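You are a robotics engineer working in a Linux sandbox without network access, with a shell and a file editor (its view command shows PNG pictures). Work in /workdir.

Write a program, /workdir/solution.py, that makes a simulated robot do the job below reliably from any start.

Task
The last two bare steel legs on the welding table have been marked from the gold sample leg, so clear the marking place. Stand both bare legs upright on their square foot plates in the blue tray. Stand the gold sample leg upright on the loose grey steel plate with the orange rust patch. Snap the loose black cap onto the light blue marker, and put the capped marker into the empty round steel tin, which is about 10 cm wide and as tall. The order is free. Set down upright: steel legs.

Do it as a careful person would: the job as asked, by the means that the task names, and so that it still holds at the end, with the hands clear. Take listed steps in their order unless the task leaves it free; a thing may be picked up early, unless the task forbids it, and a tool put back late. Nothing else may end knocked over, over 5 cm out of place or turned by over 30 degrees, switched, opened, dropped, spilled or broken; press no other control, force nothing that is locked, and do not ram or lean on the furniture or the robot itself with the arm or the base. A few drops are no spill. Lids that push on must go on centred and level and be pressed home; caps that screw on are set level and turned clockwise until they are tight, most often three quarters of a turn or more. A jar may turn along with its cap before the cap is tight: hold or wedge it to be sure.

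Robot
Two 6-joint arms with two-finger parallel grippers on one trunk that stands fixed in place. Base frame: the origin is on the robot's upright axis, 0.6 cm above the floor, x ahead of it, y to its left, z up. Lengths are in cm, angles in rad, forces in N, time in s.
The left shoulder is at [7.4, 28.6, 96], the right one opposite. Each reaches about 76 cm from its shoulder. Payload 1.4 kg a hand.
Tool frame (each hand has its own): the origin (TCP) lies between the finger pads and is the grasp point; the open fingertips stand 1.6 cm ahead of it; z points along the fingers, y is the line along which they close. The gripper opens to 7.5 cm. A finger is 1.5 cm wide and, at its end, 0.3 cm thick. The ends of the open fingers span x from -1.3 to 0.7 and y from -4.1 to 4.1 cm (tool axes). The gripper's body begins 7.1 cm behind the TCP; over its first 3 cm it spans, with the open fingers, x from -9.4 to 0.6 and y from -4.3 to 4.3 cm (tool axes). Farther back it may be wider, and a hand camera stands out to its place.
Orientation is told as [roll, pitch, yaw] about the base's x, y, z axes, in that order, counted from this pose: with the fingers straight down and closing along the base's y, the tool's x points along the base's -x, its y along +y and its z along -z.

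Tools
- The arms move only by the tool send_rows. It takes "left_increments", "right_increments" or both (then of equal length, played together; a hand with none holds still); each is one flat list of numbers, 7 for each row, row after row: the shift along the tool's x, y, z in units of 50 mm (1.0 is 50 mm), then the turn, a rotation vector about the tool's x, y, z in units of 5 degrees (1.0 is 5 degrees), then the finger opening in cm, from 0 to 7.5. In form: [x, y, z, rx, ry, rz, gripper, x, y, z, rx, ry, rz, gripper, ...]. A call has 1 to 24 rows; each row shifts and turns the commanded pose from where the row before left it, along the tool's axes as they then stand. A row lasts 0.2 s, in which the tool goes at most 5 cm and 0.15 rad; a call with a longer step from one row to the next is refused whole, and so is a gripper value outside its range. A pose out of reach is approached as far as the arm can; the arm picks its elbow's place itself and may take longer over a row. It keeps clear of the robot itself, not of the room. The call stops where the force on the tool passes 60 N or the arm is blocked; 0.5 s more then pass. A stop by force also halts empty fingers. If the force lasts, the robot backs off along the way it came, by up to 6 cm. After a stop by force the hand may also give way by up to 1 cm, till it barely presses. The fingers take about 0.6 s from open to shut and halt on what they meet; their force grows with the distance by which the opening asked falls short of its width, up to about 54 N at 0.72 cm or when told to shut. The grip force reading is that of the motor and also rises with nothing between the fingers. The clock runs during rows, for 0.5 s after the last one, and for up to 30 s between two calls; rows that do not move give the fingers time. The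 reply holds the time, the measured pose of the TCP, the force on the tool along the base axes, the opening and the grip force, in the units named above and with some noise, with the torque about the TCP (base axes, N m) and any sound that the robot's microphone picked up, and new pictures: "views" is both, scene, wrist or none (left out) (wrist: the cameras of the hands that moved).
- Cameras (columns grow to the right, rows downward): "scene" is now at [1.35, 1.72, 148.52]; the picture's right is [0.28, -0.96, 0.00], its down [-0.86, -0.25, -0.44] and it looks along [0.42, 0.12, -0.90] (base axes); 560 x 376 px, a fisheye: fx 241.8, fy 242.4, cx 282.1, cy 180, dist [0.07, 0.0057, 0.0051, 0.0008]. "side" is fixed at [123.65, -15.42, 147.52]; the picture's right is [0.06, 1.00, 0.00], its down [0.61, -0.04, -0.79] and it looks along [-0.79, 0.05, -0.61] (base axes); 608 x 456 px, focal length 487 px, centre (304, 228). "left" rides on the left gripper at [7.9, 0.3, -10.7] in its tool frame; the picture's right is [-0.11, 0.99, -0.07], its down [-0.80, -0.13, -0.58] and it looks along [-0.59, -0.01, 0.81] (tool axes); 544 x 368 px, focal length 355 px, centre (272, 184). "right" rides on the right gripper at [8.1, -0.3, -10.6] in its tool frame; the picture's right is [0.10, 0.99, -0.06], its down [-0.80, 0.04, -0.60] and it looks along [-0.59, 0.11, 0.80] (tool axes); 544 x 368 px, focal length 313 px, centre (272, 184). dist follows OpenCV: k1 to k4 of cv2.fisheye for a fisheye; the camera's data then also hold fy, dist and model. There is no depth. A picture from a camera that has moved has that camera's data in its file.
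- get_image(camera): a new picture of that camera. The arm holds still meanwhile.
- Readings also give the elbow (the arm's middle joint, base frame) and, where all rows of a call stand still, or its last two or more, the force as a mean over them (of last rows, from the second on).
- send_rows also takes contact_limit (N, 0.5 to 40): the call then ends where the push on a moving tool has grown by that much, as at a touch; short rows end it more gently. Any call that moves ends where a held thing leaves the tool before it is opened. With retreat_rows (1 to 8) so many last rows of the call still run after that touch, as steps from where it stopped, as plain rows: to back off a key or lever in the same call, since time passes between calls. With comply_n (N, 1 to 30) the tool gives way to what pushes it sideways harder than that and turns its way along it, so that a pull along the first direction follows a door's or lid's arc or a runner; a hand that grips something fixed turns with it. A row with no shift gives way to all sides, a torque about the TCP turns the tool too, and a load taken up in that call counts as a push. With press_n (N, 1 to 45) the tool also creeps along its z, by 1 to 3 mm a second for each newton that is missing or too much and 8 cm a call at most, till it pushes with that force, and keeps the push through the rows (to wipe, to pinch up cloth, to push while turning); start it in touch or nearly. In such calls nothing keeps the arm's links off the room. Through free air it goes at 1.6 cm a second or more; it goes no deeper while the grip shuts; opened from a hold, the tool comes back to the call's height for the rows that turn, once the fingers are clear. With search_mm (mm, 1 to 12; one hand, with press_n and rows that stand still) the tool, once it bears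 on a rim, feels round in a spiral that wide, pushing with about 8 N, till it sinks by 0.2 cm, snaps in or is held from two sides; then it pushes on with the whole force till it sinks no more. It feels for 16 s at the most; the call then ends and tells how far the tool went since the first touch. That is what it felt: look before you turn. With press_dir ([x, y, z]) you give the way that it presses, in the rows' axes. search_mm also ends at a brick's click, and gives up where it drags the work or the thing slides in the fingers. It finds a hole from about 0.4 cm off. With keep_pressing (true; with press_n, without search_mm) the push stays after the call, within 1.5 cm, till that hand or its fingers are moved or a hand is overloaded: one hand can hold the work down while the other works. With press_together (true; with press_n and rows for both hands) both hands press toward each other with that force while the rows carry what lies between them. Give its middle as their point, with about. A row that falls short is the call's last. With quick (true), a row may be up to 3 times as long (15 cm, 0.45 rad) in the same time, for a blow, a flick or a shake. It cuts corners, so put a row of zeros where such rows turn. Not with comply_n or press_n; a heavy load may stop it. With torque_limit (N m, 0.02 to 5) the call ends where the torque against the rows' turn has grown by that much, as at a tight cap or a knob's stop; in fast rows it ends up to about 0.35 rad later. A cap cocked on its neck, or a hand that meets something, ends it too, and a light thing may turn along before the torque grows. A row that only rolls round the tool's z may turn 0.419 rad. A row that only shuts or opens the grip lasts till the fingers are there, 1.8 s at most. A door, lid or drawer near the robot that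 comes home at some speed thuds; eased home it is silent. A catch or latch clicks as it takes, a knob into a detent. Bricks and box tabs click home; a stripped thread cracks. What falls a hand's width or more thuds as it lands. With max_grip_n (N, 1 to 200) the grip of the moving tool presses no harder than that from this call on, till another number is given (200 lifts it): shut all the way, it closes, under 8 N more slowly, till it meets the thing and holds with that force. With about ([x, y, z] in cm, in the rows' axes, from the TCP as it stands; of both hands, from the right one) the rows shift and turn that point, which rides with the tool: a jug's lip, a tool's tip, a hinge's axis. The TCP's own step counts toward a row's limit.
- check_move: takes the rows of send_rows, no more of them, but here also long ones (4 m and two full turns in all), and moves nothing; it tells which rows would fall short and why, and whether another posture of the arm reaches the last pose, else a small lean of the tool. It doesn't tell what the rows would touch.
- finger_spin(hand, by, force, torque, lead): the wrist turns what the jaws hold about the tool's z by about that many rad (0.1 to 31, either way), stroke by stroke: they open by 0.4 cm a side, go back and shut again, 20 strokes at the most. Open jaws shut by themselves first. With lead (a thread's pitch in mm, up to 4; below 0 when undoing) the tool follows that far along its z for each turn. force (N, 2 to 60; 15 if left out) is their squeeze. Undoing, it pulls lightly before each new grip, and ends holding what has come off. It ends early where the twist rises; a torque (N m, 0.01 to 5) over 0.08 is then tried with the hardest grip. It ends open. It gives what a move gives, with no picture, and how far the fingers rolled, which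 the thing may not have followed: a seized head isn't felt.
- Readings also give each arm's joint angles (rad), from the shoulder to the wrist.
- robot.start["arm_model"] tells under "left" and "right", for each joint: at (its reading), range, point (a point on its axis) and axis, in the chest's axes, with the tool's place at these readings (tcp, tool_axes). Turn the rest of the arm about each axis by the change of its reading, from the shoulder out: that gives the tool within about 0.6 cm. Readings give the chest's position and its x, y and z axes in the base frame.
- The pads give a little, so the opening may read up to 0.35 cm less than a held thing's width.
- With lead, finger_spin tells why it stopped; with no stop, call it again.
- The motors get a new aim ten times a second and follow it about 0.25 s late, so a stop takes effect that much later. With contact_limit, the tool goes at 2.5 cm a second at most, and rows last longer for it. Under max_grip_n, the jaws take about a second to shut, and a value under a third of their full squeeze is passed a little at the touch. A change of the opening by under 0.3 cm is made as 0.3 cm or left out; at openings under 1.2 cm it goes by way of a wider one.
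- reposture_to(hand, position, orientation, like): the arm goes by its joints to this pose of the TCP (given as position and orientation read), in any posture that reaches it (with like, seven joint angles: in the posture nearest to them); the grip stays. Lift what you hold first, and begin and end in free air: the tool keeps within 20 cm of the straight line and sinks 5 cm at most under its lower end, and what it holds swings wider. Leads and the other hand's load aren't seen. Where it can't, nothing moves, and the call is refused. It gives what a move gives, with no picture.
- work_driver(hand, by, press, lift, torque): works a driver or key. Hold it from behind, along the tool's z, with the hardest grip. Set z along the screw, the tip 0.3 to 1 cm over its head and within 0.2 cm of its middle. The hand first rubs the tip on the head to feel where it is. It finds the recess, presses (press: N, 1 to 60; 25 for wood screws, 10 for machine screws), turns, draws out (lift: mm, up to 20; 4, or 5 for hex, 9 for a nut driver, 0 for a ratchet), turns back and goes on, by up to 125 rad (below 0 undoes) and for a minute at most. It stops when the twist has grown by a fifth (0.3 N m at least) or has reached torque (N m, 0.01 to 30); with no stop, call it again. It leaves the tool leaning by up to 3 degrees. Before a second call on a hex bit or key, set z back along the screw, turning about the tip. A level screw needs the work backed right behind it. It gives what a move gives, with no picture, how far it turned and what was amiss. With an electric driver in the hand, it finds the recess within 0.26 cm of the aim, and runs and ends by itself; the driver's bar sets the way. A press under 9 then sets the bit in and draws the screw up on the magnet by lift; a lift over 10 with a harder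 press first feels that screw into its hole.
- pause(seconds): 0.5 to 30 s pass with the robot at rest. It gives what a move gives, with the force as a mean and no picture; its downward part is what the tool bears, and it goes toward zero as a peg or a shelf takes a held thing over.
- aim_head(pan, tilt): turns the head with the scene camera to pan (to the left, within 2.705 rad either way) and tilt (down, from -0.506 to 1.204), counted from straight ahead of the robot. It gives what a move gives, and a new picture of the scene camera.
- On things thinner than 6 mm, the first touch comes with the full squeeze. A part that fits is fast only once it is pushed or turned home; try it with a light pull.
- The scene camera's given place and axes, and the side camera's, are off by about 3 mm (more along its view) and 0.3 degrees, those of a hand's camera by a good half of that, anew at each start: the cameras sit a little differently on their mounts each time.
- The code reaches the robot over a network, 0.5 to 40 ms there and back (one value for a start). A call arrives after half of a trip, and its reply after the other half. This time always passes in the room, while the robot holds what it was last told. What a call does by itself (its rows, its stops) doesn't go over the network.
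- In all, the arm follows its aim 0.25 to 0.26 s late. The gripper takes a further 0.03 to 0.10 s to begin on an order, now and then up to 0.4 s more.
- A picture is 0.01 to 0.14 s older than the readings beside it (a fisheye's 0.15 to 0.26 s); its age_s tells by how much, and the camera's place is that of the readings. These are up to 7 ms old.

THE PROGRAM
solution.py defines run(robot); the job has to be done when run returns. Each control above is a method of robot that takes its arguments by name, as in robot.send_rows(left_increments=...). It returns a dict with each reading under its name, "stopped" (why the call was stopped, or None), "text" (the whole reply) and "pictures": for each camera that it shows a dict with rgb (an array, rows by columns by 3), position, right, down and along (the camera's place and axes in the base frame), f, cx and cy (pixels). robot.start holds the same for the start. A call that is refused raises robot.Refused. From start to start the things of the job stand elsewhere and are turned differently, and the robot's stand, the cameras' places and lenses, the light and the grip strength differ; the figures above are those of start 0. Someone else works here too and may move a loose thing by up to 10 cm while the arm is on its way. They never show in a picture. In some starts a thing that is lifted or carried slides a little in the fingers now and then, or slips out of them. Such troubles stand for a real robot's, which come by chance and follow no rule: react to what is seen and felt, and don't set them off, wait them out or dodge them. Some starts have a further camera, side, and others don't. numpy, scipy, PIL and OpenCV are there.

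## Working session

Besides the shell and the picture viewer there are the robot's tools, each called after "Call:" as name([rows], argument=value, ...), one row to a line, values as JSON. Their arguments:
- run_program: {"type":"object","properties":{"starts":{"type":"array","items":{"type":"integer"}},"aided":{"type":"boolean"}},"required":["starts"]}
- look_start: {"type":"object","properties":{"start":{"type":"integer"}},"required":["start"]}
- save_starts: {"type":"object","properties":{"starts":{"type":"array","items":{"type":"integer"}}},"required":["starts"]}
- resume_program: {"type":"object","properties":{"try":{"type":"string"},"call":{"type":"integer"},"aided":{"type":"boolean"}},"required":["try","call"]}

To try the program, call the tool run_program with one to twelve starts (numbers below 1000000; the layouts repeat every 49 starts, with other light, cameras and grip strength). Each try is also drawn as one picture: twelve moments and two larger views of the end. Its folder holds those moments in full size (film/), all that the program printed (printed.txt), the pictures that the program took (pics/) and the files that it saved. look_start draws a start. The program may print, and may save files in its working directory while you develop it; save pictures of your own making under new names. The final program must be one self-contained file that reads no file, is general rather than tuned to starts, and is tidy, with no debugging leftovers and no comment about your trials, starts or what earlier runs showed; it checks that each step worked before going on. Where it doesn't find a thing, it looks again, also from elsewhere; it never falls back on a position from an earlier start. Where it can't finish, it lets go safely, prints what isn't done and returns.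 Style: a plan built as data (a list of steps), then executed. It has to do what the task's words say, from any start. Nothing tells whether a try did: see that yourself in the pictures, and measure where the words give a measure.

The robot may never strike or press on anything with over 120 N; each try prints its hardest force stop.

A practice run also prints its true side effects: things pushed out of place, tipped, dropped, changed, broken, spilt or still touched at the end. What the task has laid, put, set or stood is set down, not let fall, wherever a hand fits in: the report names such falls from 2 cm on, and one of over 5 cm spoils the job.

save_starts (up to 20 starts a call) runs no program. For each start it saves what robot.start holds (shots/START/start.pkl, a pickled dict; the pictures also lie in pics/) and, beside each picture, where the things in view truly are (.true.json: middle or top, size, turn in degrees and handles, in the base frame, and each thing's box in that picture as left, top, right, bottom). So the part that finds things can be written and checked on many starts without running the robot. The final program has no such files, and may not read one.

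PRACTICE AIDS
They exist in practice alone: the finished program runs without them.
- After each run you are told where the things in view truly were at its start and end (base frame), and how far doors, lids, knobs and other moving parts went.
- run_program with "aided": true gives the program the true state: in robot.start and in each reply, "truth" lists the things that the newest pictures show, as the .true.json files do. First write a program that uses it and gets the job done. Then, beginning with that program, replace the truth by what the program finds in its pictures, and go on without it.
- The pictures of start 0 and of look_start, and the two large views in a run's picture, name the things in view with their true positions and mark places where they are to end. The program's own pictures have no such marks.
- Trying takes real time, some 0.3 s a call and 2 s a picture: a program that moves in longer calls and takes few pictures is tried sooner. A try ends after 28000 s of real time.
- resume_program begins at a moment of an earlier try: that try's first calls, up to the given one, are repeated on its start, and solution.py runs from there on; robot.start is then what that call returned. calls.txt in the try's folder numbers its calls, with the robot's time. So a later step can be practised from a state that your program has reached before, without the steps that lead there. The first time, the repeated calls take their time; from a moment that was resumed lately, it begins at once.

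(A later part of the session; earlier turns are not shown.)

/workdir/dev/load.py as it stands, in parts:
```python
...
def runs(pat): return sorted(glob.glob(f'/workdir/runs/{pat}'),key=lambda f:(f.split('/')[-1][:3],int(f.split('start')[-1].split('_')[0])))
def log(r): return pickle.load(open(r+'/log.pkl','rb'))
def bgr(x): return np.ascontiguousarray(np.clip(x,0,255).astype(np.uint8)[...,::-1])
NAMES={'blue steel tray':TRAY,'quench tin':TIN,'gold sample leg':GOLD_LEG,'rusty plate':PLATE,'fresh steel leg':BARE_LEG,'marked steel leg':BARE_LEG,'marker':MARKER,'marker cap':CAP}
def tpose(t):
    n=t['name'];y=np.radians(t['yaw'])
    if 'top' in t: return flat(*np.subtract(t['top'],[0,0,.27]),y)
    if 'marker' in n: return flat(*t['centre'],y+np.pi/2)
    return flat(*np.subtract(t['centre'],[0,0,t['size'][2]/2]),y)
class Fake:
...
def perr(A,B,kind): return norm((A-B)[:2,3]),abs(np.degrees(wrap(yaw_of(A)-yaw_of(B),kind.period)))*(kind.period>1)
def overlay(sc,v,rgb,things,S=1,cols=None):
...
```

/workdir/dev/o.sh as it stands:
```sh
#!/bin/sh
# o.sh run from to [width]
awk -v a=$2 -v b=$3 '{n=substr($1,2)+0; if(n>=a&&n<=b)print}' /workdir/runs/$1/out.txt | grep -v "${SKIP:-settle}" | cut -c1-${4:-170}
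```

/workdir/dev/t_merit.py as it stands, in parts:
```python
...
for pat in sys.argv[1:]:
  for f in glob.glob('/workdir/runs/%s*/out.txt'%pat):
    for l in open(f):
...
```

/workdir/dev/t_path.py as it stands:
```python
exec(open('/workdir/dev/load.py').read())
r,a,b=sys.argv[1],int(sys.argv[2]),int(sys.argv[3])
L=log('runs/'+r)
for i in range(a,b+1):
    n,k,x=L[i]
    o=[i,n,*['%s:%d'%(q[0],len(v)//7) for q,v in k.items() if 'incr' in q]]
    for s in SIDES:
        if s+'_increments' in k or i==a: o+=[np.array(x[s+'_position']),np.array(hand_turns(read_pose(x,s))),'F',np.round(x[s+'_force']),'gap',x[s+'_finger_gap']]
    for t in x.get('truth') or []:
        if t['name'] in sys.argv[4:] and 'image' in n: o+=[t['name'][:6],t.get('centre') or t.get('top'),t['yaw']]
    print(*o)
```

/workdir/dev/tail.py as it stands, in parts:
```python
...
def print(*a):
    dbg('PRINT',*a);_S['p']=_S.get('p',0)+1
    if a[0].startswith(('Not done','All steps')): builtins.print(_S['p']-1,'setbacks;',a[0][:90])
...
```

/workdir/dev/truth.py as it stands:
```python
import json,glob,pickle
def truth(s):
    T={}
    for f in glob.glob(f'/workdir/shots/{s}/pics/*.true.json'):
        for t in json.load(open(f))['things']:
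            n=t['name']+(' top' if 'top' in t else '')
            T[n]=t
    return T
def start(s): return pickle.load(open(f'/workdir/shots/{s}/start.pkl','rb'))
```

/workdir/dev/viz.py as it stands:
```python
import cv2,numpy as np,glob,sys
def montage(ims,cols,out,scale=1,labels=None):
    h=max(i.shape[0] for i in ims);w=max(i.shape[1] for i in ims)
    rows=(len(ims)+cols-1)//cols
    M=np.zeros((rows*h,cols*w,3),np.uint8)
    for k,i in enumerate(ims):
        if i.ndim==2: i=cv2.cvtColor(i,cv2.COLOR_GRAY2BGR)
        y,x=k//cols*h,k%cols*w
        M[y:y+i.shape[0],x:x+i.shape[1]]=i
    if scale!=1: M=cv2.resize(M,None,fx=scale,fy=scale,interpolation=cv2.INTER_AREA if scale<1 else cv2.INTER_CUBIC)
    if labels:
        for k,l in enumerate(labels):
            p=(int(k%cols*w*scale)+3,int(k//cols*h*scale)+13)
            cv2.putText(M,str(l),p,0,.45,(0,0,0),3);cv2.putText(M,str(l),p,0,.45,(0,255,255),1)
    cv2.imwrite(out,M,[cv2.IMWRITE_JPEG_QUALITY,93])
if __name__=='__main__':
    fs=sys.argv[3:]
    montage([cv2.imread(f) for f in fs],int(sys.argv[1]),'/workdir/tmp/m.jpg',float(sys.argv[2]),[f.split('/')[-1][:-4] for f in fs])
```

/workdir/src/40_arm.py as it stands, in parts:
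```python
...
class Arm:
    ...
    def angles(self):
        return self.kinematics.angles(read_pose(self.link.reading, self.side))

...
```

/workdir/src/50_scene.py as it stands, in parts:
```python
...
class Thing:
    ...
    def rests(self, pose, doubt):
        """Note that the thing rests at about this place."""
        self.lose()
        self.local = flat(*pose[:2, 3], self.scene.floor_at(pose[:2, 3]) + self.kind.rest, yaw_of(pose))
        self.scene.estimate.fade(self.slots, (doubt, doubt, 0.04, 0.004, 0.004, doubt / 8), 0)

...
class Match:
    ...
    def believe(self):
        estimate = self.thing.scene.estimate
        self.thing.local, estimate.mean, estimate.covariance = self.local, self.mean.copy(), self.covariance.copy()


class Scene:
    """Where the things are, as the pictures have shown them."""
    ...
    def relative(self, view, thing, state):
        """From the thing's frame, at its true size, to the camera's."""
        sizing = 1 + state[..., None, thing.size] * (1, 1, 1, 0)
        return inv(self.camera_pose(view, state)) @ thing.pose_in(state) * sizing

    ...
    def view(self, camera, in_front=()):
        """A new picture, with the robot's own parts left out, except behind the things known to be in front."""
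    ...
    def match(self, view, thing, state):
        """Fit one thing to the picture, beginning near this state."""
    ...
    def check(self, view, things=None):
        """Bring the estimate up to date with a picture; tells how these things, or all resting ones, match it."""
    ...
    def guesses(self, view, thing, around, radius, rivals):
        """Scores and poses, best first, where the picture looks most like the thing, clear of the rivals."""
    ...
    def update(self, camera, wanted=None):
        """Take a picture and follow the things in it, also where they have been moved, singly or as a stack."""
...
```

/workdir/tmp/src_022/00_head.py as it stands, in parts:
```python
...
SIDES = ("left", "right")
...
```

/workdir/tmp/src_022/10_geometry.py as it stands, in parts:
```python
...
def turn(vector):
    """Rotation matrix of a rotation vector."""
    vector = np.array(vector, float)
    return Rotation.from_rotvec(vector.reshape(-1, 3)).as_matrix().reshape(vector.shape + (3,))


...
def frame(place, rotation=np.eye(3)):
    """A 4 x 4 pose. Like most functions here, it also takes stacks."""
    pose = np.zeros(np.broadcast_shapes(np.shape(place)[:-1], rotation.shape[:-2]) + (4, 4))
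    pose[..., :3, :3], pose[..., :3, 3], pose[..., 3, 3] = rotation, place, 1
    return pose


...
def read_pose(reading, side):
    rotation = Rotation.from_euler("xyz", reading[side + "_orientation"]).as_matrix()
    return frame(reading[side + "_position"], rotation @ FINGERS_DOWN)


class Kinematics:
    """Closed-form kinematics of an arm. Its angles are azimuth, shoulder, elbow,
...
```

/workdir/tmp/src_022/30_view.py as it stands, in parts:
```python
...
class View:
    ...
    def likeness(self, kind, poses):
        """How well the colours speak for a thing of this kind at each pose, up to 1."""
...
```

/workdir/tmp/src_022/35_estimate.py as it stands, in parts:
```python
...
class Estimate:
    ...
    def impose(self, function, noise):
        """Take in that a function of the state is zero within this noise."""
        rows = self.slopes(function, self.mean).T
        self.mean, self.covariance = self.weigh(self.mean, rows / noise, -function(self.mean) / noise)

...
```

View /workdir/tmp/m.jpg

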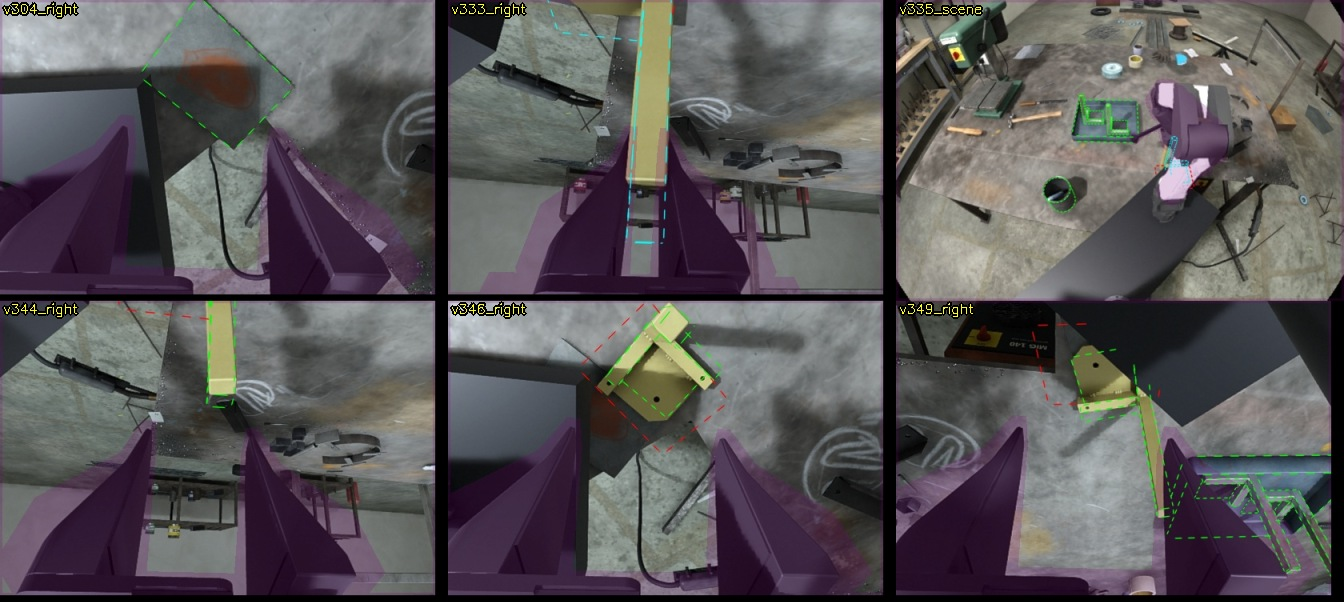

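```bash
cd /workdir && export OPENBLAS_NUM_THREADS=1; python3 dev/t_path.py 025_start256 313 322 | cut -c1-170 | tail -9; cat > dev/t_slide.py <<'E'
exec(open('/workdir/dev/load.py').read())
import re
for r in [r for p in sys.argv[1:] for r in runs(p+'*')]:
    L=log(r);O=open(r+'/out.txt').read().split('\n');z0=None
    for n,k,x in L:
        for t in x.get('truth') or []:
            if t['name']=='quench tin' and z0 is None: z0=t['centre'][2]-5
    g0=w=None
    for l in O:
        if 'fingers 0 ' in l: g0=l.split()[-1];zg=float(l.split('at [')[1].split(']')[0].split()[2]);tilt=l.split('htl [')[1].split()[1]
        if ' weigh ' in l: w='errz %5s lift %4s gap %s'%(l.split('err [')[1].split(']')[0].split()[2],l.split()[-3],l.split()[-1])
        if ' carry ' in l:
            i=int(l[1:].split()[0]);E=[tuple(map(float,e.split('/'))) for e in l.split('carry')[1].split()]
            legs=[t for t in L[i+1][2].get('truth') or [] if 'leg' in t['name']]
            side=[s for s in SIDES if s+'_increments' in L[i][1]]
            if not legs or not side: continue
            p=L[i][2][side[0]+'_position'];t=min(legs,key=lambda t:norm(np.subtract(t['centre'],p)))
            print(r[-12:],i,'h%.1f t%5s g0'%(zg-z0,tilt),g0,w,'end gap %.2f maxerr %.1f low %.1f tilt %d'%(L[i][2][side[0]+'_finger_gap'],max(e[1] for e in E),E[-1][0]-(t['centre'][2]-8.9-z0),t.get('tilt',0)))
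E
python3 dev/t_slide.py 022 025
```

```text
314 send_rows r:6 [ 34.25 -78.48  86.01] [-0.58  0.6  -0.11] F [-5. 10. -7.] gap 1.57
315 send_rows r:6 [ 34.15 -78.45  87.22] [-0.58  0.59 -0.11] F [ 0. -0. -8.] gap 1.57
316 send_rows r:3 [ 34.1  -78.36  87.24] [-0.58  0.58 -0.1 ] F [ 2. -4. -8.] gap 1.57
317 send_rows r:3 [ 34.11 -78.51  87.22] [-0.59  0.59 -0.11] F [ 3. -5. -7.] gap 1.57
318 send_rows r:5 [ 34.2  -78.49  87.34] [-0.58  0.59 -0.11] F [ 1. -3. -8.] gap 1.57
319 send_rows r:3 [ 34.16 -78.47  87.42] [-0.58  0.59 -0.11] F [-1.  4. -9.] gap 1.57
320 send_rows r:5 [ 34.62 -78.85  88.23] [-0.58  0.62 -0.11] F [-1.  4. -6.] gap 1.75
321 send_rows r:3 [ 34.91 -79.13  89.09] [-0.58  0.64 -0.12] F [-4. 10. -9.] gap 1.44
322 send_rows r:3 [ 34.89 -79.15  89.13] [-0.58  0.64 -0.12] F [ 1. -2. -7.] gap 1.44
022_start196 68 h13.6 t  0.9 g0 1.60 errz -0.12 lift  9.1 gap 1.60 end gap 1.60 maxerr 1.1 low 0.4 tilt 1
022_start196 114 h13.6 t  0.6 g0 1.60 errz -0.29 lift  8.1 gap 1.60 end gap 1.60 maxerr 0.4 low 0.3 tilt 1
022_start196 288 h13.4 t  0.9 g0 1.60 errz -0.23 lift  7.5 gap 1.60 end gap 1.60 maxerr 0.6 low -0.8 tilt 0
022_start197 119 h13.4 t 0.75 g0 1.56 errz  0.07 lift  7.5 gap 1.56 end gap 1.56 maxerr 0.3 low 0.6 tilt 1
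022_start197 163 h13.3 t  0.9 g0 1.60 errz  0.02 lift  7.5 gap 1.60 end gap 1.60 maxerr 0.3 low 1.6 tilt 2
022_start197 386 h13.3 t  1.2 g0 1.56 errz -0.07 lift  7.8 gap 1.56 end gap 1.56 maxerr 0.6 low -0.4 tilt 10
022_start197 417 h13.3 t 0.45 g0 1.60 errz -0.28 lift  7.5 gap 1.60 end gap 1.60 maxerr 0.3 low -0.5 tilt 1
022_start202 101 h14.1 t  0.6 g0 1.60 errz -0.04 lift  7.5 gap 1.60 end gap 1.60 maxerr 0.7 low -0.3 tilt 0
022_start202 145 h14.0 t 1.36 g0 1.60 errz -0.26 lift  8.7 gap 1.60 end gap 1.60 maxerr 1.3 low 1.3 tilt 0
022_start202 186 h15.7 t 1.35 g0 1.60 errz -0.12 lift  7.9 gap 1.60 end gap 1.60 maxerr 0.6 low 0.8 tilt 0
022_start202 357 h13.3 t  0.9 g0 1.60 errz  0.01 lift  8.4 gap 1.60 end gap 1.60 maxerr 0.6 low 0.2 tilt 0
022_start208 65 h13.6 t 1.05 g0 1.58 errz  0.24 lift  8.3 gap 1.58 end gap 1.58 maxerr 0.9 low 0.3 tilt 1
022_start208 109 h13.7 t 0.61 g0 1.58 errz  0.07 lift  8.8 gap 1.58 end gap 1.58 maxerr 0.7 low 0.5 tilt 1
022_start208 271 h13.7 t 1.21 g0 1.58 errz -0.23 lift  8.7 gap 1.58 end gap 1.58 maxerr 0.9 low 0.5 tilt 1
022_start208 301 h13.4 t  0.3 g0 1.58 errz -0.18 lift  7.5 gap 1.58 end gap 1.58 maxerr 0.4 low 1.3 tilt 5
022_start209 95 h13.5 t  1.2 g0 1.60 errz -0.22 lift  8.4 gap 1.60 end gap 1.60 maxerr 0.8 low 0.0 tilt 1
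022_start209 137 h13.4 t 0.75 g0 1.57 errz  0.18 lift  8.1 gap 1.57 end gap 1.57 maxerr 0.7 low 0.1 tilt 1
022_start209 343 h13.6 t  0.9 g0 1.57 errz -0.19 lift  8.3 gap 1.57 end gap 1.57 maxerr 0.2 low 0.0 tilt 0
022_start209 384 h13.8 t  0.3 g0 1.60 errz  0.03 lift  7.5 gap 1.60 end gap 1.60 maxerr 0.4 low 0.0 tilt 0
022_start215 79 h13.7 t 0.61 g0 1.57 errz  -0.2 lift  7.5 gap 1.57 end gap 1.57 maxerr 0.4 low 0.3 tilt 1
022_start215 121 h13.6 t  0.9 g0 1.58 errz -0.08 lift  7.5 gap 1.58 end gap 1.58 maxerr 0.4 low 0.7 tilt 3
022_start215 327 h12.8 t 1.04 g0 1.60 errz -0.07 lift  8.2 gap 1.60 end gap 1.60 maxerr 0.4 low -0.5 tilt 1
022_start215 360 h13.8 t  0.3 g0 1.58 errz -0.11 lift  7.5 gap 1.58 end gap 1.58 maxerr 0.4 low 0.2 tilt 0
022_start216 64 h13.6 t 0.76 g0 1.57 errz -0.11 lift  7.5 gap 1.57 end gap 1.57 maxerr 0.4 low 0.7 tilt 1
022_start216 106 h13.5 t  0.6 g0 1.57 errz -0.15 lift  8.6 gap 1.57 end gap 1.57 maxerr 0.6 low 0.4 tilt 1
022_start216 271 h13.8 t 1.48 g0 2.18 errz -0.21 lift  9.0 gap 2.17 end gap 2.17 maxerr 1.1 low -0.9 tilt 2
022_start216 305 h13.6 t 0.75 g0 1.57 errz  -0.2 lift  8.2 gap 1.57 end gap 1.57 maxerr 0.3 low 0.5 tilt 0
022_start221 100 h13.8 t 0.59 g0 1.59 errz  0.02 lift  7.5 gap 1.59 end gap 1.59 maxerr 0.3 low 0.6 tilt 1
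022_start221 145 h13.7 t  1.2 g0 1.59 errz -0.19 lift  7.5 gap 1.59 end gap 1.59 maxerr 0.7 low 0.9 tilt 2
022_start221 377 h13.4 t 0.89 g0 1.59 errz -0.24 lift  7.5 gap 1.59 end gap 1.59 maxerr 1.0 low 0.0 tilt 1
022_start224 92 h13.8 t 0.89 g0 1.58 errz -0.21 lift  7.5 gap 1.58 end gap 1.58 maxerr 0.5 low 0.6 tilt 1
022_start224 150 h13.7 t 1.35 g0 1.58 errz  0.03 lift  8.6 gap 1.58 end gap 1.58 maxerr 1.7 low 0.0 tilt 1
022_start229 75 h13.8 t  1.5 g0 1.59 errz  0.12 lift  8.6 gap 1.59 end gap 1.59 maxerr 1.4 low 0.3 tilt 1
022_start229 125 h13.9 t 0.46 g0 1.58 errz -0.29 lift  7.5 gap 1.58 end gap 1.58 maxerr 0.7 low 0.1 tilt 1
022_start229 167 h13.6 t 1.05 g0 1.58 errz -0.17 lift  7.5 gap 1.58 end gap 1.58 maxerr 1.8 low -0.1 tilt 3
022_start229 341 h13.7 t 1.35 g0 1.59 errz -0.04 lift  8.0 gap 1.59 end gap 1.59 maxerr 0.8 low 0.0 tilt 1
022_start229 374 h13.7 t  0.3 g0 1.58 errz -0.18 lift  9.2 gap 1.58 end gap 1.58 maxerr 0.2 low 0.2 tilt 0
022_start241 61 h13.1 t 1.34 g0 1.59 errz -0.21 lift  7.5 gap 1.59 end gap 1.59 maxerr 0.5 low 0.9 tilt 1
022_start241 122 h13.2 t  0.3 g0 1.58 errz -0.12 lift  7.5 gap 1.58 end gap 1.58 maxerr 0.4 low 0.1 tilt 1
022_start241 159 h13.2 t  1.2 g0 1.59 errz  0.08 lift  7.5 gap 1.58 end gap 1.58 maxerr 0.5 low 0.7 tilt 2
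022_start241 382 h13.0 t 1.19 g0 1.59 errz -0.29 lift  8.7 gap 1.59 end gap 1.59 maxerr 0.5 low -0.3 tilt 1
022_start241 415 h13.3 t  0.3 g0 1.58 errz -0.11 lift  7.5 gap 1.58 end gap 1.58 maxerr 0.3 low 0.1 tilt 0
025_start256 103 h13.5 t  0.3 g0 1.57 errz -0.14 lift  7.5 gap 1.57 end gap 1.57 maxerr 0.3 low -0.1 tilt 1
025_start256 147 h13.4 t  1.2 g0 1.57 errz -0.27 lift  8.1 gap 1.57 end gap 1.57 maxerr 0.4 low 0.0 tilt 0
025_start256 332 h13.6 t  0.6 g0 1.57 errz  1.24 lift  6.9 gap 1.44 end gap 1.44 maxerr 2.3 low 2.5 tilt 3
025_start260 95 h13.5 t 1.05 g0 1.58 errz -0.22 lift  7.5 gap 1.58 end gap 1.58 maxerr 0.8 low 1.7 tilt 5
025_start260 139 h13.4 t  0.9 g0 1.58 errz  0.08 lift  7.5 gap 1.58 end gap 1.58 maxerr 0.7 low 0.2 tilt 1
025_start260 368 h13.5 t  1.2 g0 1.58 errz  -0.2 lift  7.8 gap 1.58 end gap 1.58 maxerr 0.3 low -0.2 tilt 0
025_start260 407 h13.5 t  0.3 g0 1.58 errz -0.18 lift  7.5 gap 1.58 end gap 1.58 maxerr 0.4 low 0.6 tilt 2
025_start261 114 h13.6 t  0.9 g0 1.57 errz -0.24 lift  7.5 gap 1.57 end gap 1.57 maxerr 0.7 low 0.5 tilt 1
025_start261 155 h13.5 t  0.9 g0 1.57 errz  0.11 lift  7.5 gap 1.57 end gap 1.57 maxerr 0.6 low 0.4 tilt 1
025_start261 317 h13.5 t  0.9 g0 1.57 errz -0.22 lift  8.2 gap 1.57 end gap 1.57 maxerr 0.3 low 0.2 tilt 0
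025_start262 104 h12.9 t 1.49 g0 1.60 errz  0.11 lift  8.2 gap 1.60 end gap 1.60 maxerr 0.7 low -0.3 tilt 1
025_start262 144 h13.2 t  0.9 g0 1.60 errz -0.07 lift  7.5 gap 1.60 end gap 1.60 maxerr 0.4 low 0.4 tilt 1
025_start262 307 h13.2 t 0.75 g0 1.60 errz    0. lift  8.5 gap 1.60 end gap 1.60 maxerr 0.8 low 0.2 tilt 1
025_start263 112 h13.5 t  0.9 g0 1.58 errz -0.19 lift  7.5 gap 1.58 end gap 1.58 maxerr 0.7 low 0.8 tilt 1
025_start263 159 h13.3 t 1.05 g0 1.58 errz  -0.2 lift  7.5 gap 1.58 end gap 1.58 maxerr 0.8 low 0.0 tilt 1
025_start263 353 h13.7 t  1.2 g0 1.58 errz -0.05 lift  7.5 gap 1.58 end gap 1.58 maxerr 0.8 low 0.4 tilt 1
025_start265 74 h13.2 t 0.76 g0 1.56 errz -0.12 lift  7.5 gap 1.56 end gap 1.56 maxerr 0.3 low 0.6 tilt 1
025_start265 115 h13.2 t  0.6 g0 1.56 errz -0.26 lift  7.5 gap 1.56 end gap 1.56 maxerr 0.6 low 0.5 tilt 2
025_start265 278 h15.0 t 1.58 g0 2.16 errz  0.02 lift  7.5 gap 2.14 end gap 2.14 maxerr 0.5 low 0.1 tilt 1
025_start265 308 h13.2 t 0.75 g0 1.58 errz -0.13 lift  7.5 gap 1.58 end gap 1.58 maxerr 0.6 low 0.4 tilt 1
025_start266 100 h13.4 t  0.6 g0 1.58 errz  -0.1 lift  7.5 gap 1.58 end gap 1.58 maxerr 0.4 low 1.0 tilt 3
025_start266 142 h13.5 t 0.75 g0 1.57 errz -0.04 lift  7.5 gap 1.57 end gap 1.57 maxerr 0.5 low 0.5 tilt 1
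025_start266 331 h13.6 t 0.74 g0 1.58 errz -0.22 lift  7.9 gap 1.58 end gap 1.58 maxerr 0.5 low 0.2 tilt 0
025_start267 84 h13.4 t 1.05 g0 1.60 errz  -0.1 lift  7.5 gap 1.60 end gap 1.60 maxerr 0.8 low 0.4 tilt 1
025_start267 148 h13.2 t 1.05 g0 1.60 errz -0.13 lift  8.1 gap 1.60 end gap 1.60 maxerr 0.4 low 0.6 tilt 1
025_start267 329 h13.3 t  0.9 g0 1.60 errz  0.14 lift  7.5 gap 1.60 end gap 1.60 maxerr 1.0 low 0.4 tilt 0
025_start272 141 h12.7 t 1.05 g0 1.60 errz -0.24 lift  7.5 gap 1.60 end gap 1.60 maxerr 0.8 low 0.5 tilt 1
025_start272 187 h13.1 t  0.3 g0 1.57 errz  0.01 lift  7.5 gap 1.57 end gap 1.57 maxerr 0.3 low -0.1 tilt 0
025_start272 386 h13.2 t 0.74 g0 1.57 errz  0.09 lift  7.5 gap 1.57 end gap 1.57 maxerr 0.7 low -0.3 tilt 1
025_start272 535 h13.6 t  0.6 g0 1.57 errz -0.16 lift  7.5 gap 1.57 end gap 1.57 maxerr 0.4 low -0.1 tilt 0
025_start272 694 h13.8 t 0.45 g0 1.57 errz  0.11 lift  7.5 gap 1.57 end gap 1.57 maxerr 0.5 low -0.2 tilt 0
025_start272 851 h13.9 t 0.46 g0 1.57 errz -0.15 lift  7.5 gap 1.57 end gap 1.57 maxerr 0.5 low 0.1 tilt 1
025_start273 89 h13.7 t 1.04 g0 1.58 errz  0.03 lift  7.5 gap 1.58 end gap 1.58 maxerr 0.6 low 0.7 tilt 1
025_start273 147 h13.6 t  1.5 g0 1.60 errz -0.03 lift  8.1 gap 1.60 end gap 1.60 maxerr 0.8 low -0.2 tilt 1
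025_start273 319 h15.3 t 1.57 g0 1.58 errz -0.22 lift  7.6 gap 1.58 end gap 1.58 maxerr 1.8 low -1.0 tilt 1
025_start273 350 h13.7 t  0.9 g0 1.58 errz -0.27 lift  8.1 gap 1.58 end gap 1.58 maxerr 0.3 low 0.0 tilt 1
025_start288 67 h13.4 t 0.31 g0 1.58 errz  0.03 lift  7.5 gap 1.58 end gap 1.58 maxerr 0.4 low 0.1 tilt 1
025_start288 116 h12.8 t 1.35 g0 1.58 errz  0.02 lift  7.7 gap 1.58 end gap 1.58 maxerr 0.8 low -0.2 tilt 2
025_start288 346 h13.2 t 0.75 g0 1.56 errz -0.17 lift  7.5 gap 1.56 end gap 1.56 maxerr 0.9 low -0.4 tilt 1
025_start288 382 h13.2 t  0.3 g0 1.58 errz -0.04 lift  7.5 gap 1.58 end gap 1.58 maxerr 0.4 low 0.2 tilt 0
```

```bash
cd /workdir && sh dev/o.sh 025_start286 0 118 400 | grep "plate\|locate" | sed 's/\(z7[0-9.]*\).*| plate/\1 plate/' | cut -c1-120 | head -40; ls runs/025_start286/*.jpg | head -45 | xargs -n1 basename | tr '\n' ' '
```

```text
[7 17] check scene z71.5 plate 87% 0.34!! e14.9/-24
[17 70] > locate blue tray
[20 78] > locate marker
[23 87] > locate gold leg
[25 93] > locate first bare leg
[28 102] > locate second bare leg
[46 166] > locate tin
[48 172] > locate cap
[50 177] > locate rusty plate
[118 403] PRINT find the things: the rusty plate is nowhere to be seen
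v006_scene.jpg v007_scene.jpg v011_left.jpg v017_right.jpg v020_right.jpg v023_right.jpg v025_right.jpg v028_right.jpg v032_right.jpg v035_right.jpg v041_right.jpg v043_right.jpg v046_right.jpg v048_right.jpg v050_right.jpg v057_right.jpg v059_right.jpg v061_right.jpg v063_right.jpg v066_right.jpg v068_right.jpg v071_right.jpg v077_left.jpg v083_right.jpg v085_right.jpg v087_right.jpg v092_left.jpg v097_right.jpg v099_right.jpg v104_left.jpg v107_left.jpg v112_right.jpg v114_right.jpg v116_right.jpg v118_right.jpg v121_scene.jpg v122_scene.jpg v126_left.jpg v132_right.jpg v138_right.jpg v140_right.jpg v142_right.jpg v144_right.jpg v147_right.jpg v150_right.jpg 
```

```bash
cd /workdir/runs/025_start286; python3 ../../dev/viz.py 4 0.6 v007_scene.jpg v017_right.jpg v057_right.jpg v059_right.jpg v061_right.jpg v063_right.jpg v066_right.jpg v068_right.jpg v071_right.jpg v077_left.jpg v083_right.jpg v085_right.jpg; cd /workdir; sh dev/o.sh 025_start286 28 46 200
```

```text
[28 102] check right z72.0 gold 51% 0.61 e0.5/0 | first 100% 0.66 e0.6/0 | second 76% 0.48 e18.8/-107
[28 102] > locate second bare leg
[32 118] check right z72.0 tray 35% 0.51 e0.9/0 | marker 27% 0.48 e0.6/0 | gold 25% 0.62 e0.4/0 | first 70% 0.63 e0.6/0 | second 85% 0.28!! e18.8/-107
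[35 128] check right z72.1 tray 79% 0.64 e0.9/0 | gold 58% 0.61 e0.5/0 | first 22% 0.58 e0.6/-1 | second 86% 0.33!! e18.9/-107
[41 149] check right z72.1 tray 52% 0.63 e0.9/0 | marker 72% 0.62 e0.6/0 | gold 38% 0.68 e0.5/0 | second 95% 0.29!! e17.3/-113
[43 157] check right z72.1 tray 28% 0.45 e0.8/0 | marker 36% 0.51 e0.6/0 | gold 26% 0.58 e0.5/0 | first 83% 0.61 e0.6/0 | second 96% 0.30!! e17.3/-113
[46 166] check right z72.1 second 90% 0.55 e0.3/0 | tin 23% 0.46 e0.7/1
[46 166] > locate tin
```

View /workdir/tmp/m.jpg

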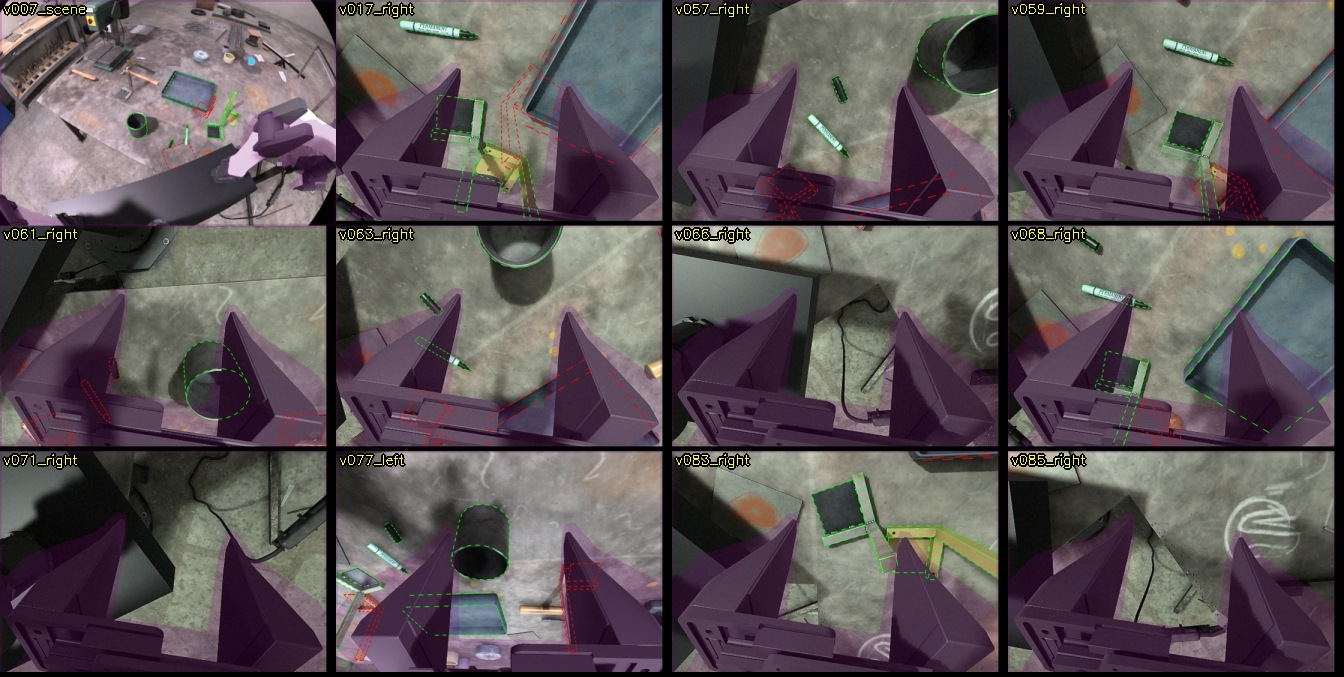

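```bash
cd /workdir && export OPENBLAS_NUM_THREADS=1; cat dev/replay.py; cat > dev/t_seek.py <<'E'
exec(open('/workdir/dev/load.py').read())
def scene_at(L,i,skip=()):
    T={}
    for n,k,x in L[:i+1]:
        for t in x.get('truth') or []:
            if t['name'] in NAMES: T[t['name']]=tpose(t)
    F=Fake(L[0][2]);sc=Scene(F,NAMES);sc.face=lambda p:None
    z=T['quench tin'][2,3];sc.estimate.impose(lambda s:s[...,sc.height]+72-z,.3)
    for n,k,x in L[:i+1]: F.reading.update(x)
    for n,t in sc.things.items():
        if n in T and n not in skip: t.rests(T[n],.4);t.sure=True
    v=sc.view(L[i][1]['camera']);sc.check(v);return sc,v,T
if __name__=='__main__':
    L=log('runs/'+sys.argv[1]);name=sys.argv[2];ims=[]
    for i in map(int,sys.argv[3:]):
        sc,v,T=scene_at(L,i,[name]);t=sc.things[name];o=[]
        for s,p in sc.guesses(v,t,T[name][:3,3]+(8,0,0),22,[])[:3]+[(9,T[name])]:
            t.rests(p,1.0);m=sc.match(v,t,sc.estimate.mean)
            o.append('s%.2f e%.1f/%d -> %d%% %.2f like %.2f'%(s,*perr(p,T[name],t.kind),100*m.shown,m.merit,v.likeness(t.kind,sc.relative(v,t,m.mean))))
        print(i,' | '.join(o));m.believe();ims.append(overlay(sc,v,L[i][2]['pictures'][v.camera]['rgb'],[t]))
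    montage(ims,3,'tmp/m.jpg',.8)
E
python3 dev/t_seek.py 025_start286 'rusty plate' 17 59 66 83 20 23
```

```text
exec(open('/workdir/dev/load.py').read())
r,a,b,n=sys.argv[1],*map(int,sys.argv[2:5])
L=log('runs/'+r);C=[]
for i in range(a+1,b+1):
    if L[i][0]=='send_rows':
        (k,v),=L[i][1].items();print(i,len(v)//7)
        C+=[(i,{k:v[j:j+7*n]}) for j in range(0,len(v),7*n)]
open('solution.py','w').write('''
import numpy as np
C=%r
def run(robot):
    for i,k in C:
        x=robot.send_rows(**k,views='both');T={t['name']:t for t in x['truth']}
        a,b=T.get('marker'),T.get('marker cap')
        print(i,x[list(k)[0][:-10]+'position'],a and (a['centre'],a['tilt'],a['yaw']),b and (b['centre'],b['tilt'],b['yaw']),a and b and round(float(np.linalg.norm(np.subtract(a['centre'],b['centre']))),1))
'''%C)
17 s0.43 e0.1/0 -> 37% 0.56 like 0.30 | s0.36 e3.0/89 -> 37% 0.49 like 0.71 | s0.33 e2.7/17 -> 45% 0.35 like 0.74 | s9.00 e0.0/0 -> 37% 0.56 like 0.30
59 s0.23 e2.2/13 -> 62% 0.58 like 0.34 | s0.20 e6.4/62 -> 75% 0.27 like 0.21 | s0.19 e14.1/17 -> 70% 0.23 like -0.07 | s9.00 e0.0/0 -> 62% 0.59 like 0.37
66 s0.29 e2.9/57 -> 41% 0.33 like 0.54 | s0.25 e3.8/67 -> 37% 0.25 like 0.33 | s0.22 e1.1/26 -> 45% 0.29 like 0.08 | s9.00 e0.0/0 -> 58% 0.31 like -0.23
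83 s0.49 e0.8/0 -> 54% 0.60 like 0.67 | s0.39 e2.5/89 -> 50% 0.51 like 0.71 | s0.37 e2.2/89 -> 50% 0.41 like 0.64 | s9.00 e0.0/0 -> 54% 0.60 like 0.68
20 s9.00 e0.0/0 -> 0% 0.00 like 0.30
23 s0.23 e10.6/51 -> 66% 0.32 like 0.32 | s0.18 e15.7/25 -> 54% 0.17 like 0.02 | s0.17 e11.9/38 -> 50% 0.21 like 0.05 | s9.00 e0.0/0 -> 41% 0.55 like 0.39
```

View /workdir/tmp/m.jpg

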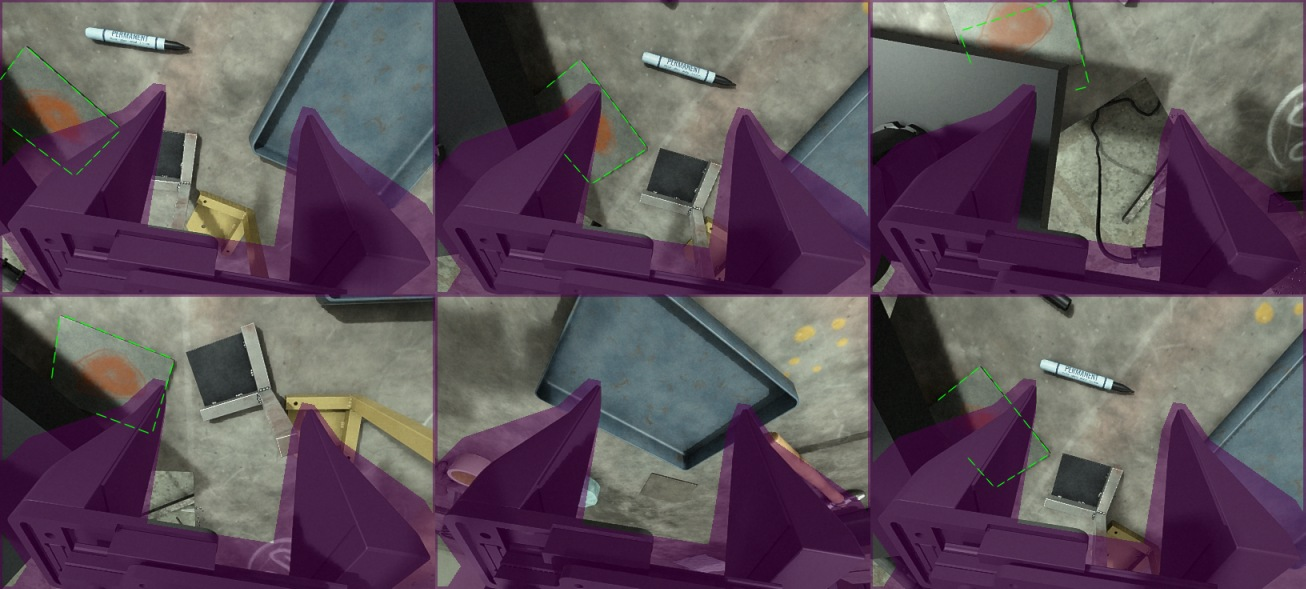

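```bash
cd /workdir && sh dev/o.sh 025_start272 212 325 200 | grep -v "taper\|> locate" | sed 's/tray [^|]*| //; s/  */ /g' | cut -c1-150; sh dev/o.sh 025_start272 372 400 200 | sed 's/  */ /g'| cut -c1-150
```

```text
[213 543] check right z72.2 marker 100% 0.66 e0.2/0 | second 9% 0.52 e0.4/0 | cap 100% 0.61 e0.3/0 | plate 70% 0.52 e0.1/0
[215 547] check right z72.2 marker 55% 0.62 e0.2/0 | cap 100% 0.57 e0.3/0 | plate 33% 0.38!! e0.1/0
[215 547] > take right marker 
[218 576] check right z72.4 marker 63% 0.67 e0.1/0
[226 587] right touch 0.8 -> True at [ 18.48 -49.53 74.52] htl [-1.69 0.25 -0.17] err [ 0.14 -0.2 0.1 ] lift 0.0 gap 3.97
[227 589] right fingers 0 -> None at [ 18.43 -49.56 74.47] htl [-1.7 0.25 -0.16] err [ 0.13 -0.23 0.06] lift 0.0 gap 1.22
[229 593] > put right 
[235 604] right touch 3.0 5.5 -> True at [ 35.89 -32.06 74.23] htl [-1.68 0.25 -0.18] err [-0.23 0.02 0.05] lift 0.0 gap 1.22
[237 608] right fingers 4.0 -> None at [ 35.56 -31.99 74.36] htl [-1.68 0.25 -0.19] err [-0.56 0.09 0.17] lift 0.0 gap 4.00
[239 610] check right z72.5 marker 72% 0.33!! e0.7/28 | tin 41% 0.48 e0.3/0
[241 614] check right z72.5 marker 100% 0.26!! e0.7/28 | tin 60% 0.55 e0.0/0 | cap 100% 0.66 e0.2/0
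[241 614] seek moved marker by [0.45 0.51] to [ 35.72 -32.94 73.19]
[241 614] seek right z72.5 marker 100% 0.64 e0.2/0 | tin 60% 0.55 e0.0/0 | cap 100% 0.66 e0.2/0
[241 614] > take right marker 
[243 632] check right z72.6 marker 69% 0.66 e0.2/0 | tin 41% 0.42!! e0.0/0
[253 646] right touch 0.8 -> True at [ 35.53 -31.63 74.04] htl [-1.68 0.25 -0.01] err [-0.29 0.01 0.09] lift 0.0 gap 4.00
[254 648] right fingers 0 -> None at [ 35.71 -31.56 74.12] htl [-1.68 0.25 -0. ] err [-0.12 0.03 0.1 ] lift 0.0 gap 1.18
[256 652] > put right 
[262 662] right touch 3.0 5.5 -> True at [ 35.85 -32.07 74.13] htl [-1.18 0.25 0. ] err [0.04 0.01 0.03] lift 0.0 gap 1.18
[264 666] right fingers 4.0 -> None at [ 36.55 -31.95 74.2 ] htl [-1.18 0.25 0.03] err [0.74 0.12 0.11] lift 0.0 gap 3.97
[266 668] check right z72.5 marker 72% 0.64 e0.2/0 | tin 44% 0.58 e0.0/2 | cap 100% 0.51 e0.3/0
[268 673] check right z72.5 marker 100% 0.65 e0.3/0 | tin 60% 0.54 e0.1/0 | cap 100% 0.66 e0.3/0
[268 673] > take left marker 
[275 706] check left z72.5 marker 83% 0.33!! e0.3/0 | gold 11% 0.29!! e0.4/0 | first 13% 0.33!! e0.5/0 | tin 32% 0.19!! e0.1/0 | cap 100% 0.36!! e0.3/
[275 706] seek moved marker by [12.37 3.04] to [ 43.41 -43.49 73.2 ]
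[275 706] seek left z72.5 marker 55% 0.47 e12.5/-174 | gold 11% 0.29!! e0.4/0 | first 13% 0.33!! e0.5/0 | tin 32% 0.19!! e0.1/0 | cap 100% 0.36!! e0.2
[275 706] seek moved cap by [11.89 1.41] to [ 35.47 -35.43 73.23]
[275 706] seek left z72.5 marker 55% 0.47 e13.1/-174 | gold 11% 0.29!! e0.4/0 | first 13% 0.33!! e0.5/0 | tin 32% 0.19!! e0.1/0 | cap 100% 0.51 e12.1/
[275 706] PRINT snap the cap onto the marker: the marker has moved
[275 706] > cap_marker
[282 734] check right z72.5 marker 100% 0.18!! e13.1/-174 | cap 100% 0.27!! e12.1/-80
[282 734] seek moved marker by [13.06 3.05] to [ 36.43 -33.27 73.14]
[282 734] seek right z72.5 marker 66% 0.63 e0.4/0 | cap 100% 0.27!! e12.1/-80
[284 739] check right z72.5 marker 94% 0.67 e0.3/0 | tin 100% 0.60 e0.2/0 | cap 81% 0.24!! e12.1/-80
[284 739] seek moved cap by [11.94 1.4 ] to [ 25.93 -42.6 73.25]
[284 739] seek right z72.5 marker 94% 0.67 e0.3/0 | tin 100% 0.60 e0.2/0 | cap 100% 0.64 e0.2/0
[286 745] check right z72.5 first 20% 0.49 e0.6/0 | second 23% 0.53 e0.4/0 | cap 100% 0.62 e0.3/0 | plate 33% 0.43 e0.1/0
[286 745] > take left marker 
[292 774] check left z72.5 marker 100% 0.32!! e0.3/0 | gold 48% 0.25!! e0.4/0 | tin 27% 0.21!! e0.2/0 | cap 100% 0.34!! e0.3/0
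[293 774] check scene z72.5 marker 22% 0.44 e0.3/0 | first 55% 0.16!! e0.6/0 | tin 69% 0.58 e0.1/0 | cap 100% 0.64 e0.1/0
[303 791] left touch 0.8 -> True at [ 33.63 -27.02 77.78] htl [-1.19 0.63 -0.01] err [-0.73 1.43 0.23] lift 0.0 gap 4.00
[304 793] left fingers 0 -> None at [ 32.03 -27.92 75.16] htl [-1.19 0.64 -0.04] err [-2.3 1.04 0.17] lift 0.0 gap 0.00
[306 796] left fingers 4.0 -> None at [ 33.62 -27.56 75.22] htl [-1.16 0.65 -0.01] err [-0.72 1.4 0.23] lift 0.0 gap 4.00
[307 799] PRINT snap the cap onto the marker: the fingers missed the marker
[307 799] > cap_marker
[314 824] check right z72.8 marker 100% 0.66 e0.2/0 | tin 62% 0.54 e0.1/0 | cap 100% 0.65 e0.1/0
[316 828] check right z72.8 first 15% 0.52 e0.5/0 | second 26% 0.56 e0.3/0 | cap 100% 0.62 e0.2/0 | plate 33% 0.48 e0.1/0
[316 828] > take left marker 
[322 856] check left z72.8 marker 94% 0.28!! e0.2/0 | gold 50% 0.38!! e0.3/0 | tin 27% 0.20!! e0.1/0 | cap 100% 0.33!! e0.2/0
[322 856] seek moved marker by [8.72 3.05] to [ 42.04 -39.95 73.44]
[322 856] seek left z72.8 marker 55% 0.48 e8.8/-174 | gold 50% 0.38!! e0.3/0 | tin 27% 0.20!! e0.1/0 | cap 100% 0.33!! e0.2/0
[322 856] seek moved cap by [12.38 1.38] to [ 33.61 -33.03 73.53]
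[322 856] seek left z72.8 marker 55% 0.48 e9.0/-174 | gold 50% 0.38!! e0.3/0 | tin 27% 0.20!! e0.1/0 | cap 100% 0.50 e12.4/-78
[322 856] PRINT snap the cap onto the marker: the marker has moved
[322 856] > cap_marker
[373 1055] check right z72.8 gold 24% 0.61 e0.4/0
[382 1068] right fingers 0 -> None at [ 0.7 -93.25 86.2 ] htl [-1.57 0.74 -0. ] err [-0.04 0.16 -0.39] lift 0.0 gap 1.57
[384 1072] right weigh -> None at [ 0.65 -93.38 88.67] htl [-1.57 0.75 0. ] err [-0.09 0.03 0.09] lift 7.5 gap 1.57
[384 1072] > put right rusty plate
[384 1072] PRINT stand the gold leg on the rusty plate: there is no free way for the right arm
[384 1072] > stand gold leg rusty plate
[384 1072] > put right rusty plate
[384 1072] PRINT stand the gold leg on the rusty plate: there is no free way for the right arm
[384 1072] > stand gold leg rusty plate
[384 1072] > put right rusty plate
[384 1072] PRINT stand the gold leg on the rusty plate: there is no free way for the right arm
[384 1072] > stand gold leg rusty plate
[384 1072] > put right rusty plate
[384 1072] PRINT stand the gold leg on the rusty plate: there is no free way for the right arm
[384 1072] > stand gold leg rusty plate
[384 1072] > put right rusty plate
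[384 1072] PRINT stand the gold leg on the rusty plate: there is no free way for the right arm
[384 1072] > locate blue tray
[384 1072] > put right 
[386 1079] carry 4.1/0.4 2.4/0.7
[396 1093] right touch 3.0 5.5 -> True at [ 0.32 -89.54 86.19] htl [-1.57 0.77 -0. ] err [ 0.02 -0.29 0.01] lift 1.9 gap 1.57
[398 1097] right fingers 7.0 -> None at [ 0.28 -89.21 86.09] htl [-1.57 0.75 -0. ] err [-0.01 0.04 -0.09] lift 0.0 gap 7.04
[400 1100] check right z72.8 gold 22% 0.59 e0.2/4
```

```bash
cd /workdir; export OPENBLAS_NUM_THREADS=1; sh dev/o.sh 025_start272 0 275 200 | grep "check left" | cut -c1-200; python3 - <<'E'
exec(open('/workdir/dev/load.py').read())
L=log('runs/025_start272');st=L[0][2];K={s:Kinematics(st,s) for s in SIDES};C={s:read_pose(st,s) for s in SIDES}
for i,(n,k,x) in enumerate(L[1:304],1):
    if n=='send_rows':
        for s in SIDES:
            for w in np.reshape(k.get(s+'_increments',[]),(-1,7)): C[s]=C[s]@frame(w[:3]*5,turn(w[3:6]*np.radians(5)))
    if i in (274,291,296,298,302): s='left';print(i,x['left_position'],K[s].angles(read_pose(x,s)),K[s].angles(C[s])-K[s].angles(read_pose(x,s)),x['left_force'])
print(K['left'].limits.T,K['right'].limits.T)
E
cd runs/025_start272; python3 ../../dev/viz.py 3 0.8 v275_left.jpg v292_left.jpg v293_scene.jpg
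```

```text
[11 47] check left z70.5 gold 63% 0.39!! e16.8/-102 | first 68% 0.24!! e0.7/1 | tin 32% 0.47 e0.7/0 | cap 100% 0.30!! e1.1/-175
[275 706] check left z72.5 tray 48% 0.39!! e0.5/0 | marker 83% 0.33!! e0.3/0 | gold 11% 0.29!! e0.4/0 | first 13% 0.33!! e0.5/0 | tin 32% 0.19!! e0.1/0 | cap 100% 0.36!! e0.3/0
274 [30.07, -25.16, 78.95] [-1.13  1.08  0.8   0.62 -0.15  0.15] [ 0.    0.01 -0.01  0.01 -0.   -0.  ] [2.0, -2.8, -0.2]
291 [30.1, -25.43, 78.55] [-1.13  1.09  0.8   0.6  -0.15  0.14] [-0.    0.   -0.01  0.01  0.   -0.  ] [0.9, -0.6, -0.2]
296 [30.55, -26.88, 75.72] [-1.13  1.33  0.4   0.83 -0.17  0.14] [-0.01  0.07  0.02 -0.17  0.03 -0.  ] [-4.5, 15.7, 14.2]
298 [30.47, -26.87, 75.71] [-1.13  1.32  0.42  0.82 -0.17  0.14] [-0.01  0.09  0.02 -0.16  0.04 -0.  ] [-1.7, 8.6, 16.6]
302 [30.4, -26.9, 75.67] [-1.13  1.32  0.43  0.81 -0.16  0.14] [-0.01  0.11  0.02 -0.17  0.04 -0.  ] [-2.9, 12.1, 18.5]
[[-3.02 -1.54  0.15 -1.3  -1.54 -2.06]
 [ 2.58  2.06  2.81  1.78  1.54  2.06]] [[-2.58 -1.54  0.15 -1.3  -1.54 -2.06]
 [ 3.02  2.06  2.81  1.78  1.54  2.06]]
```

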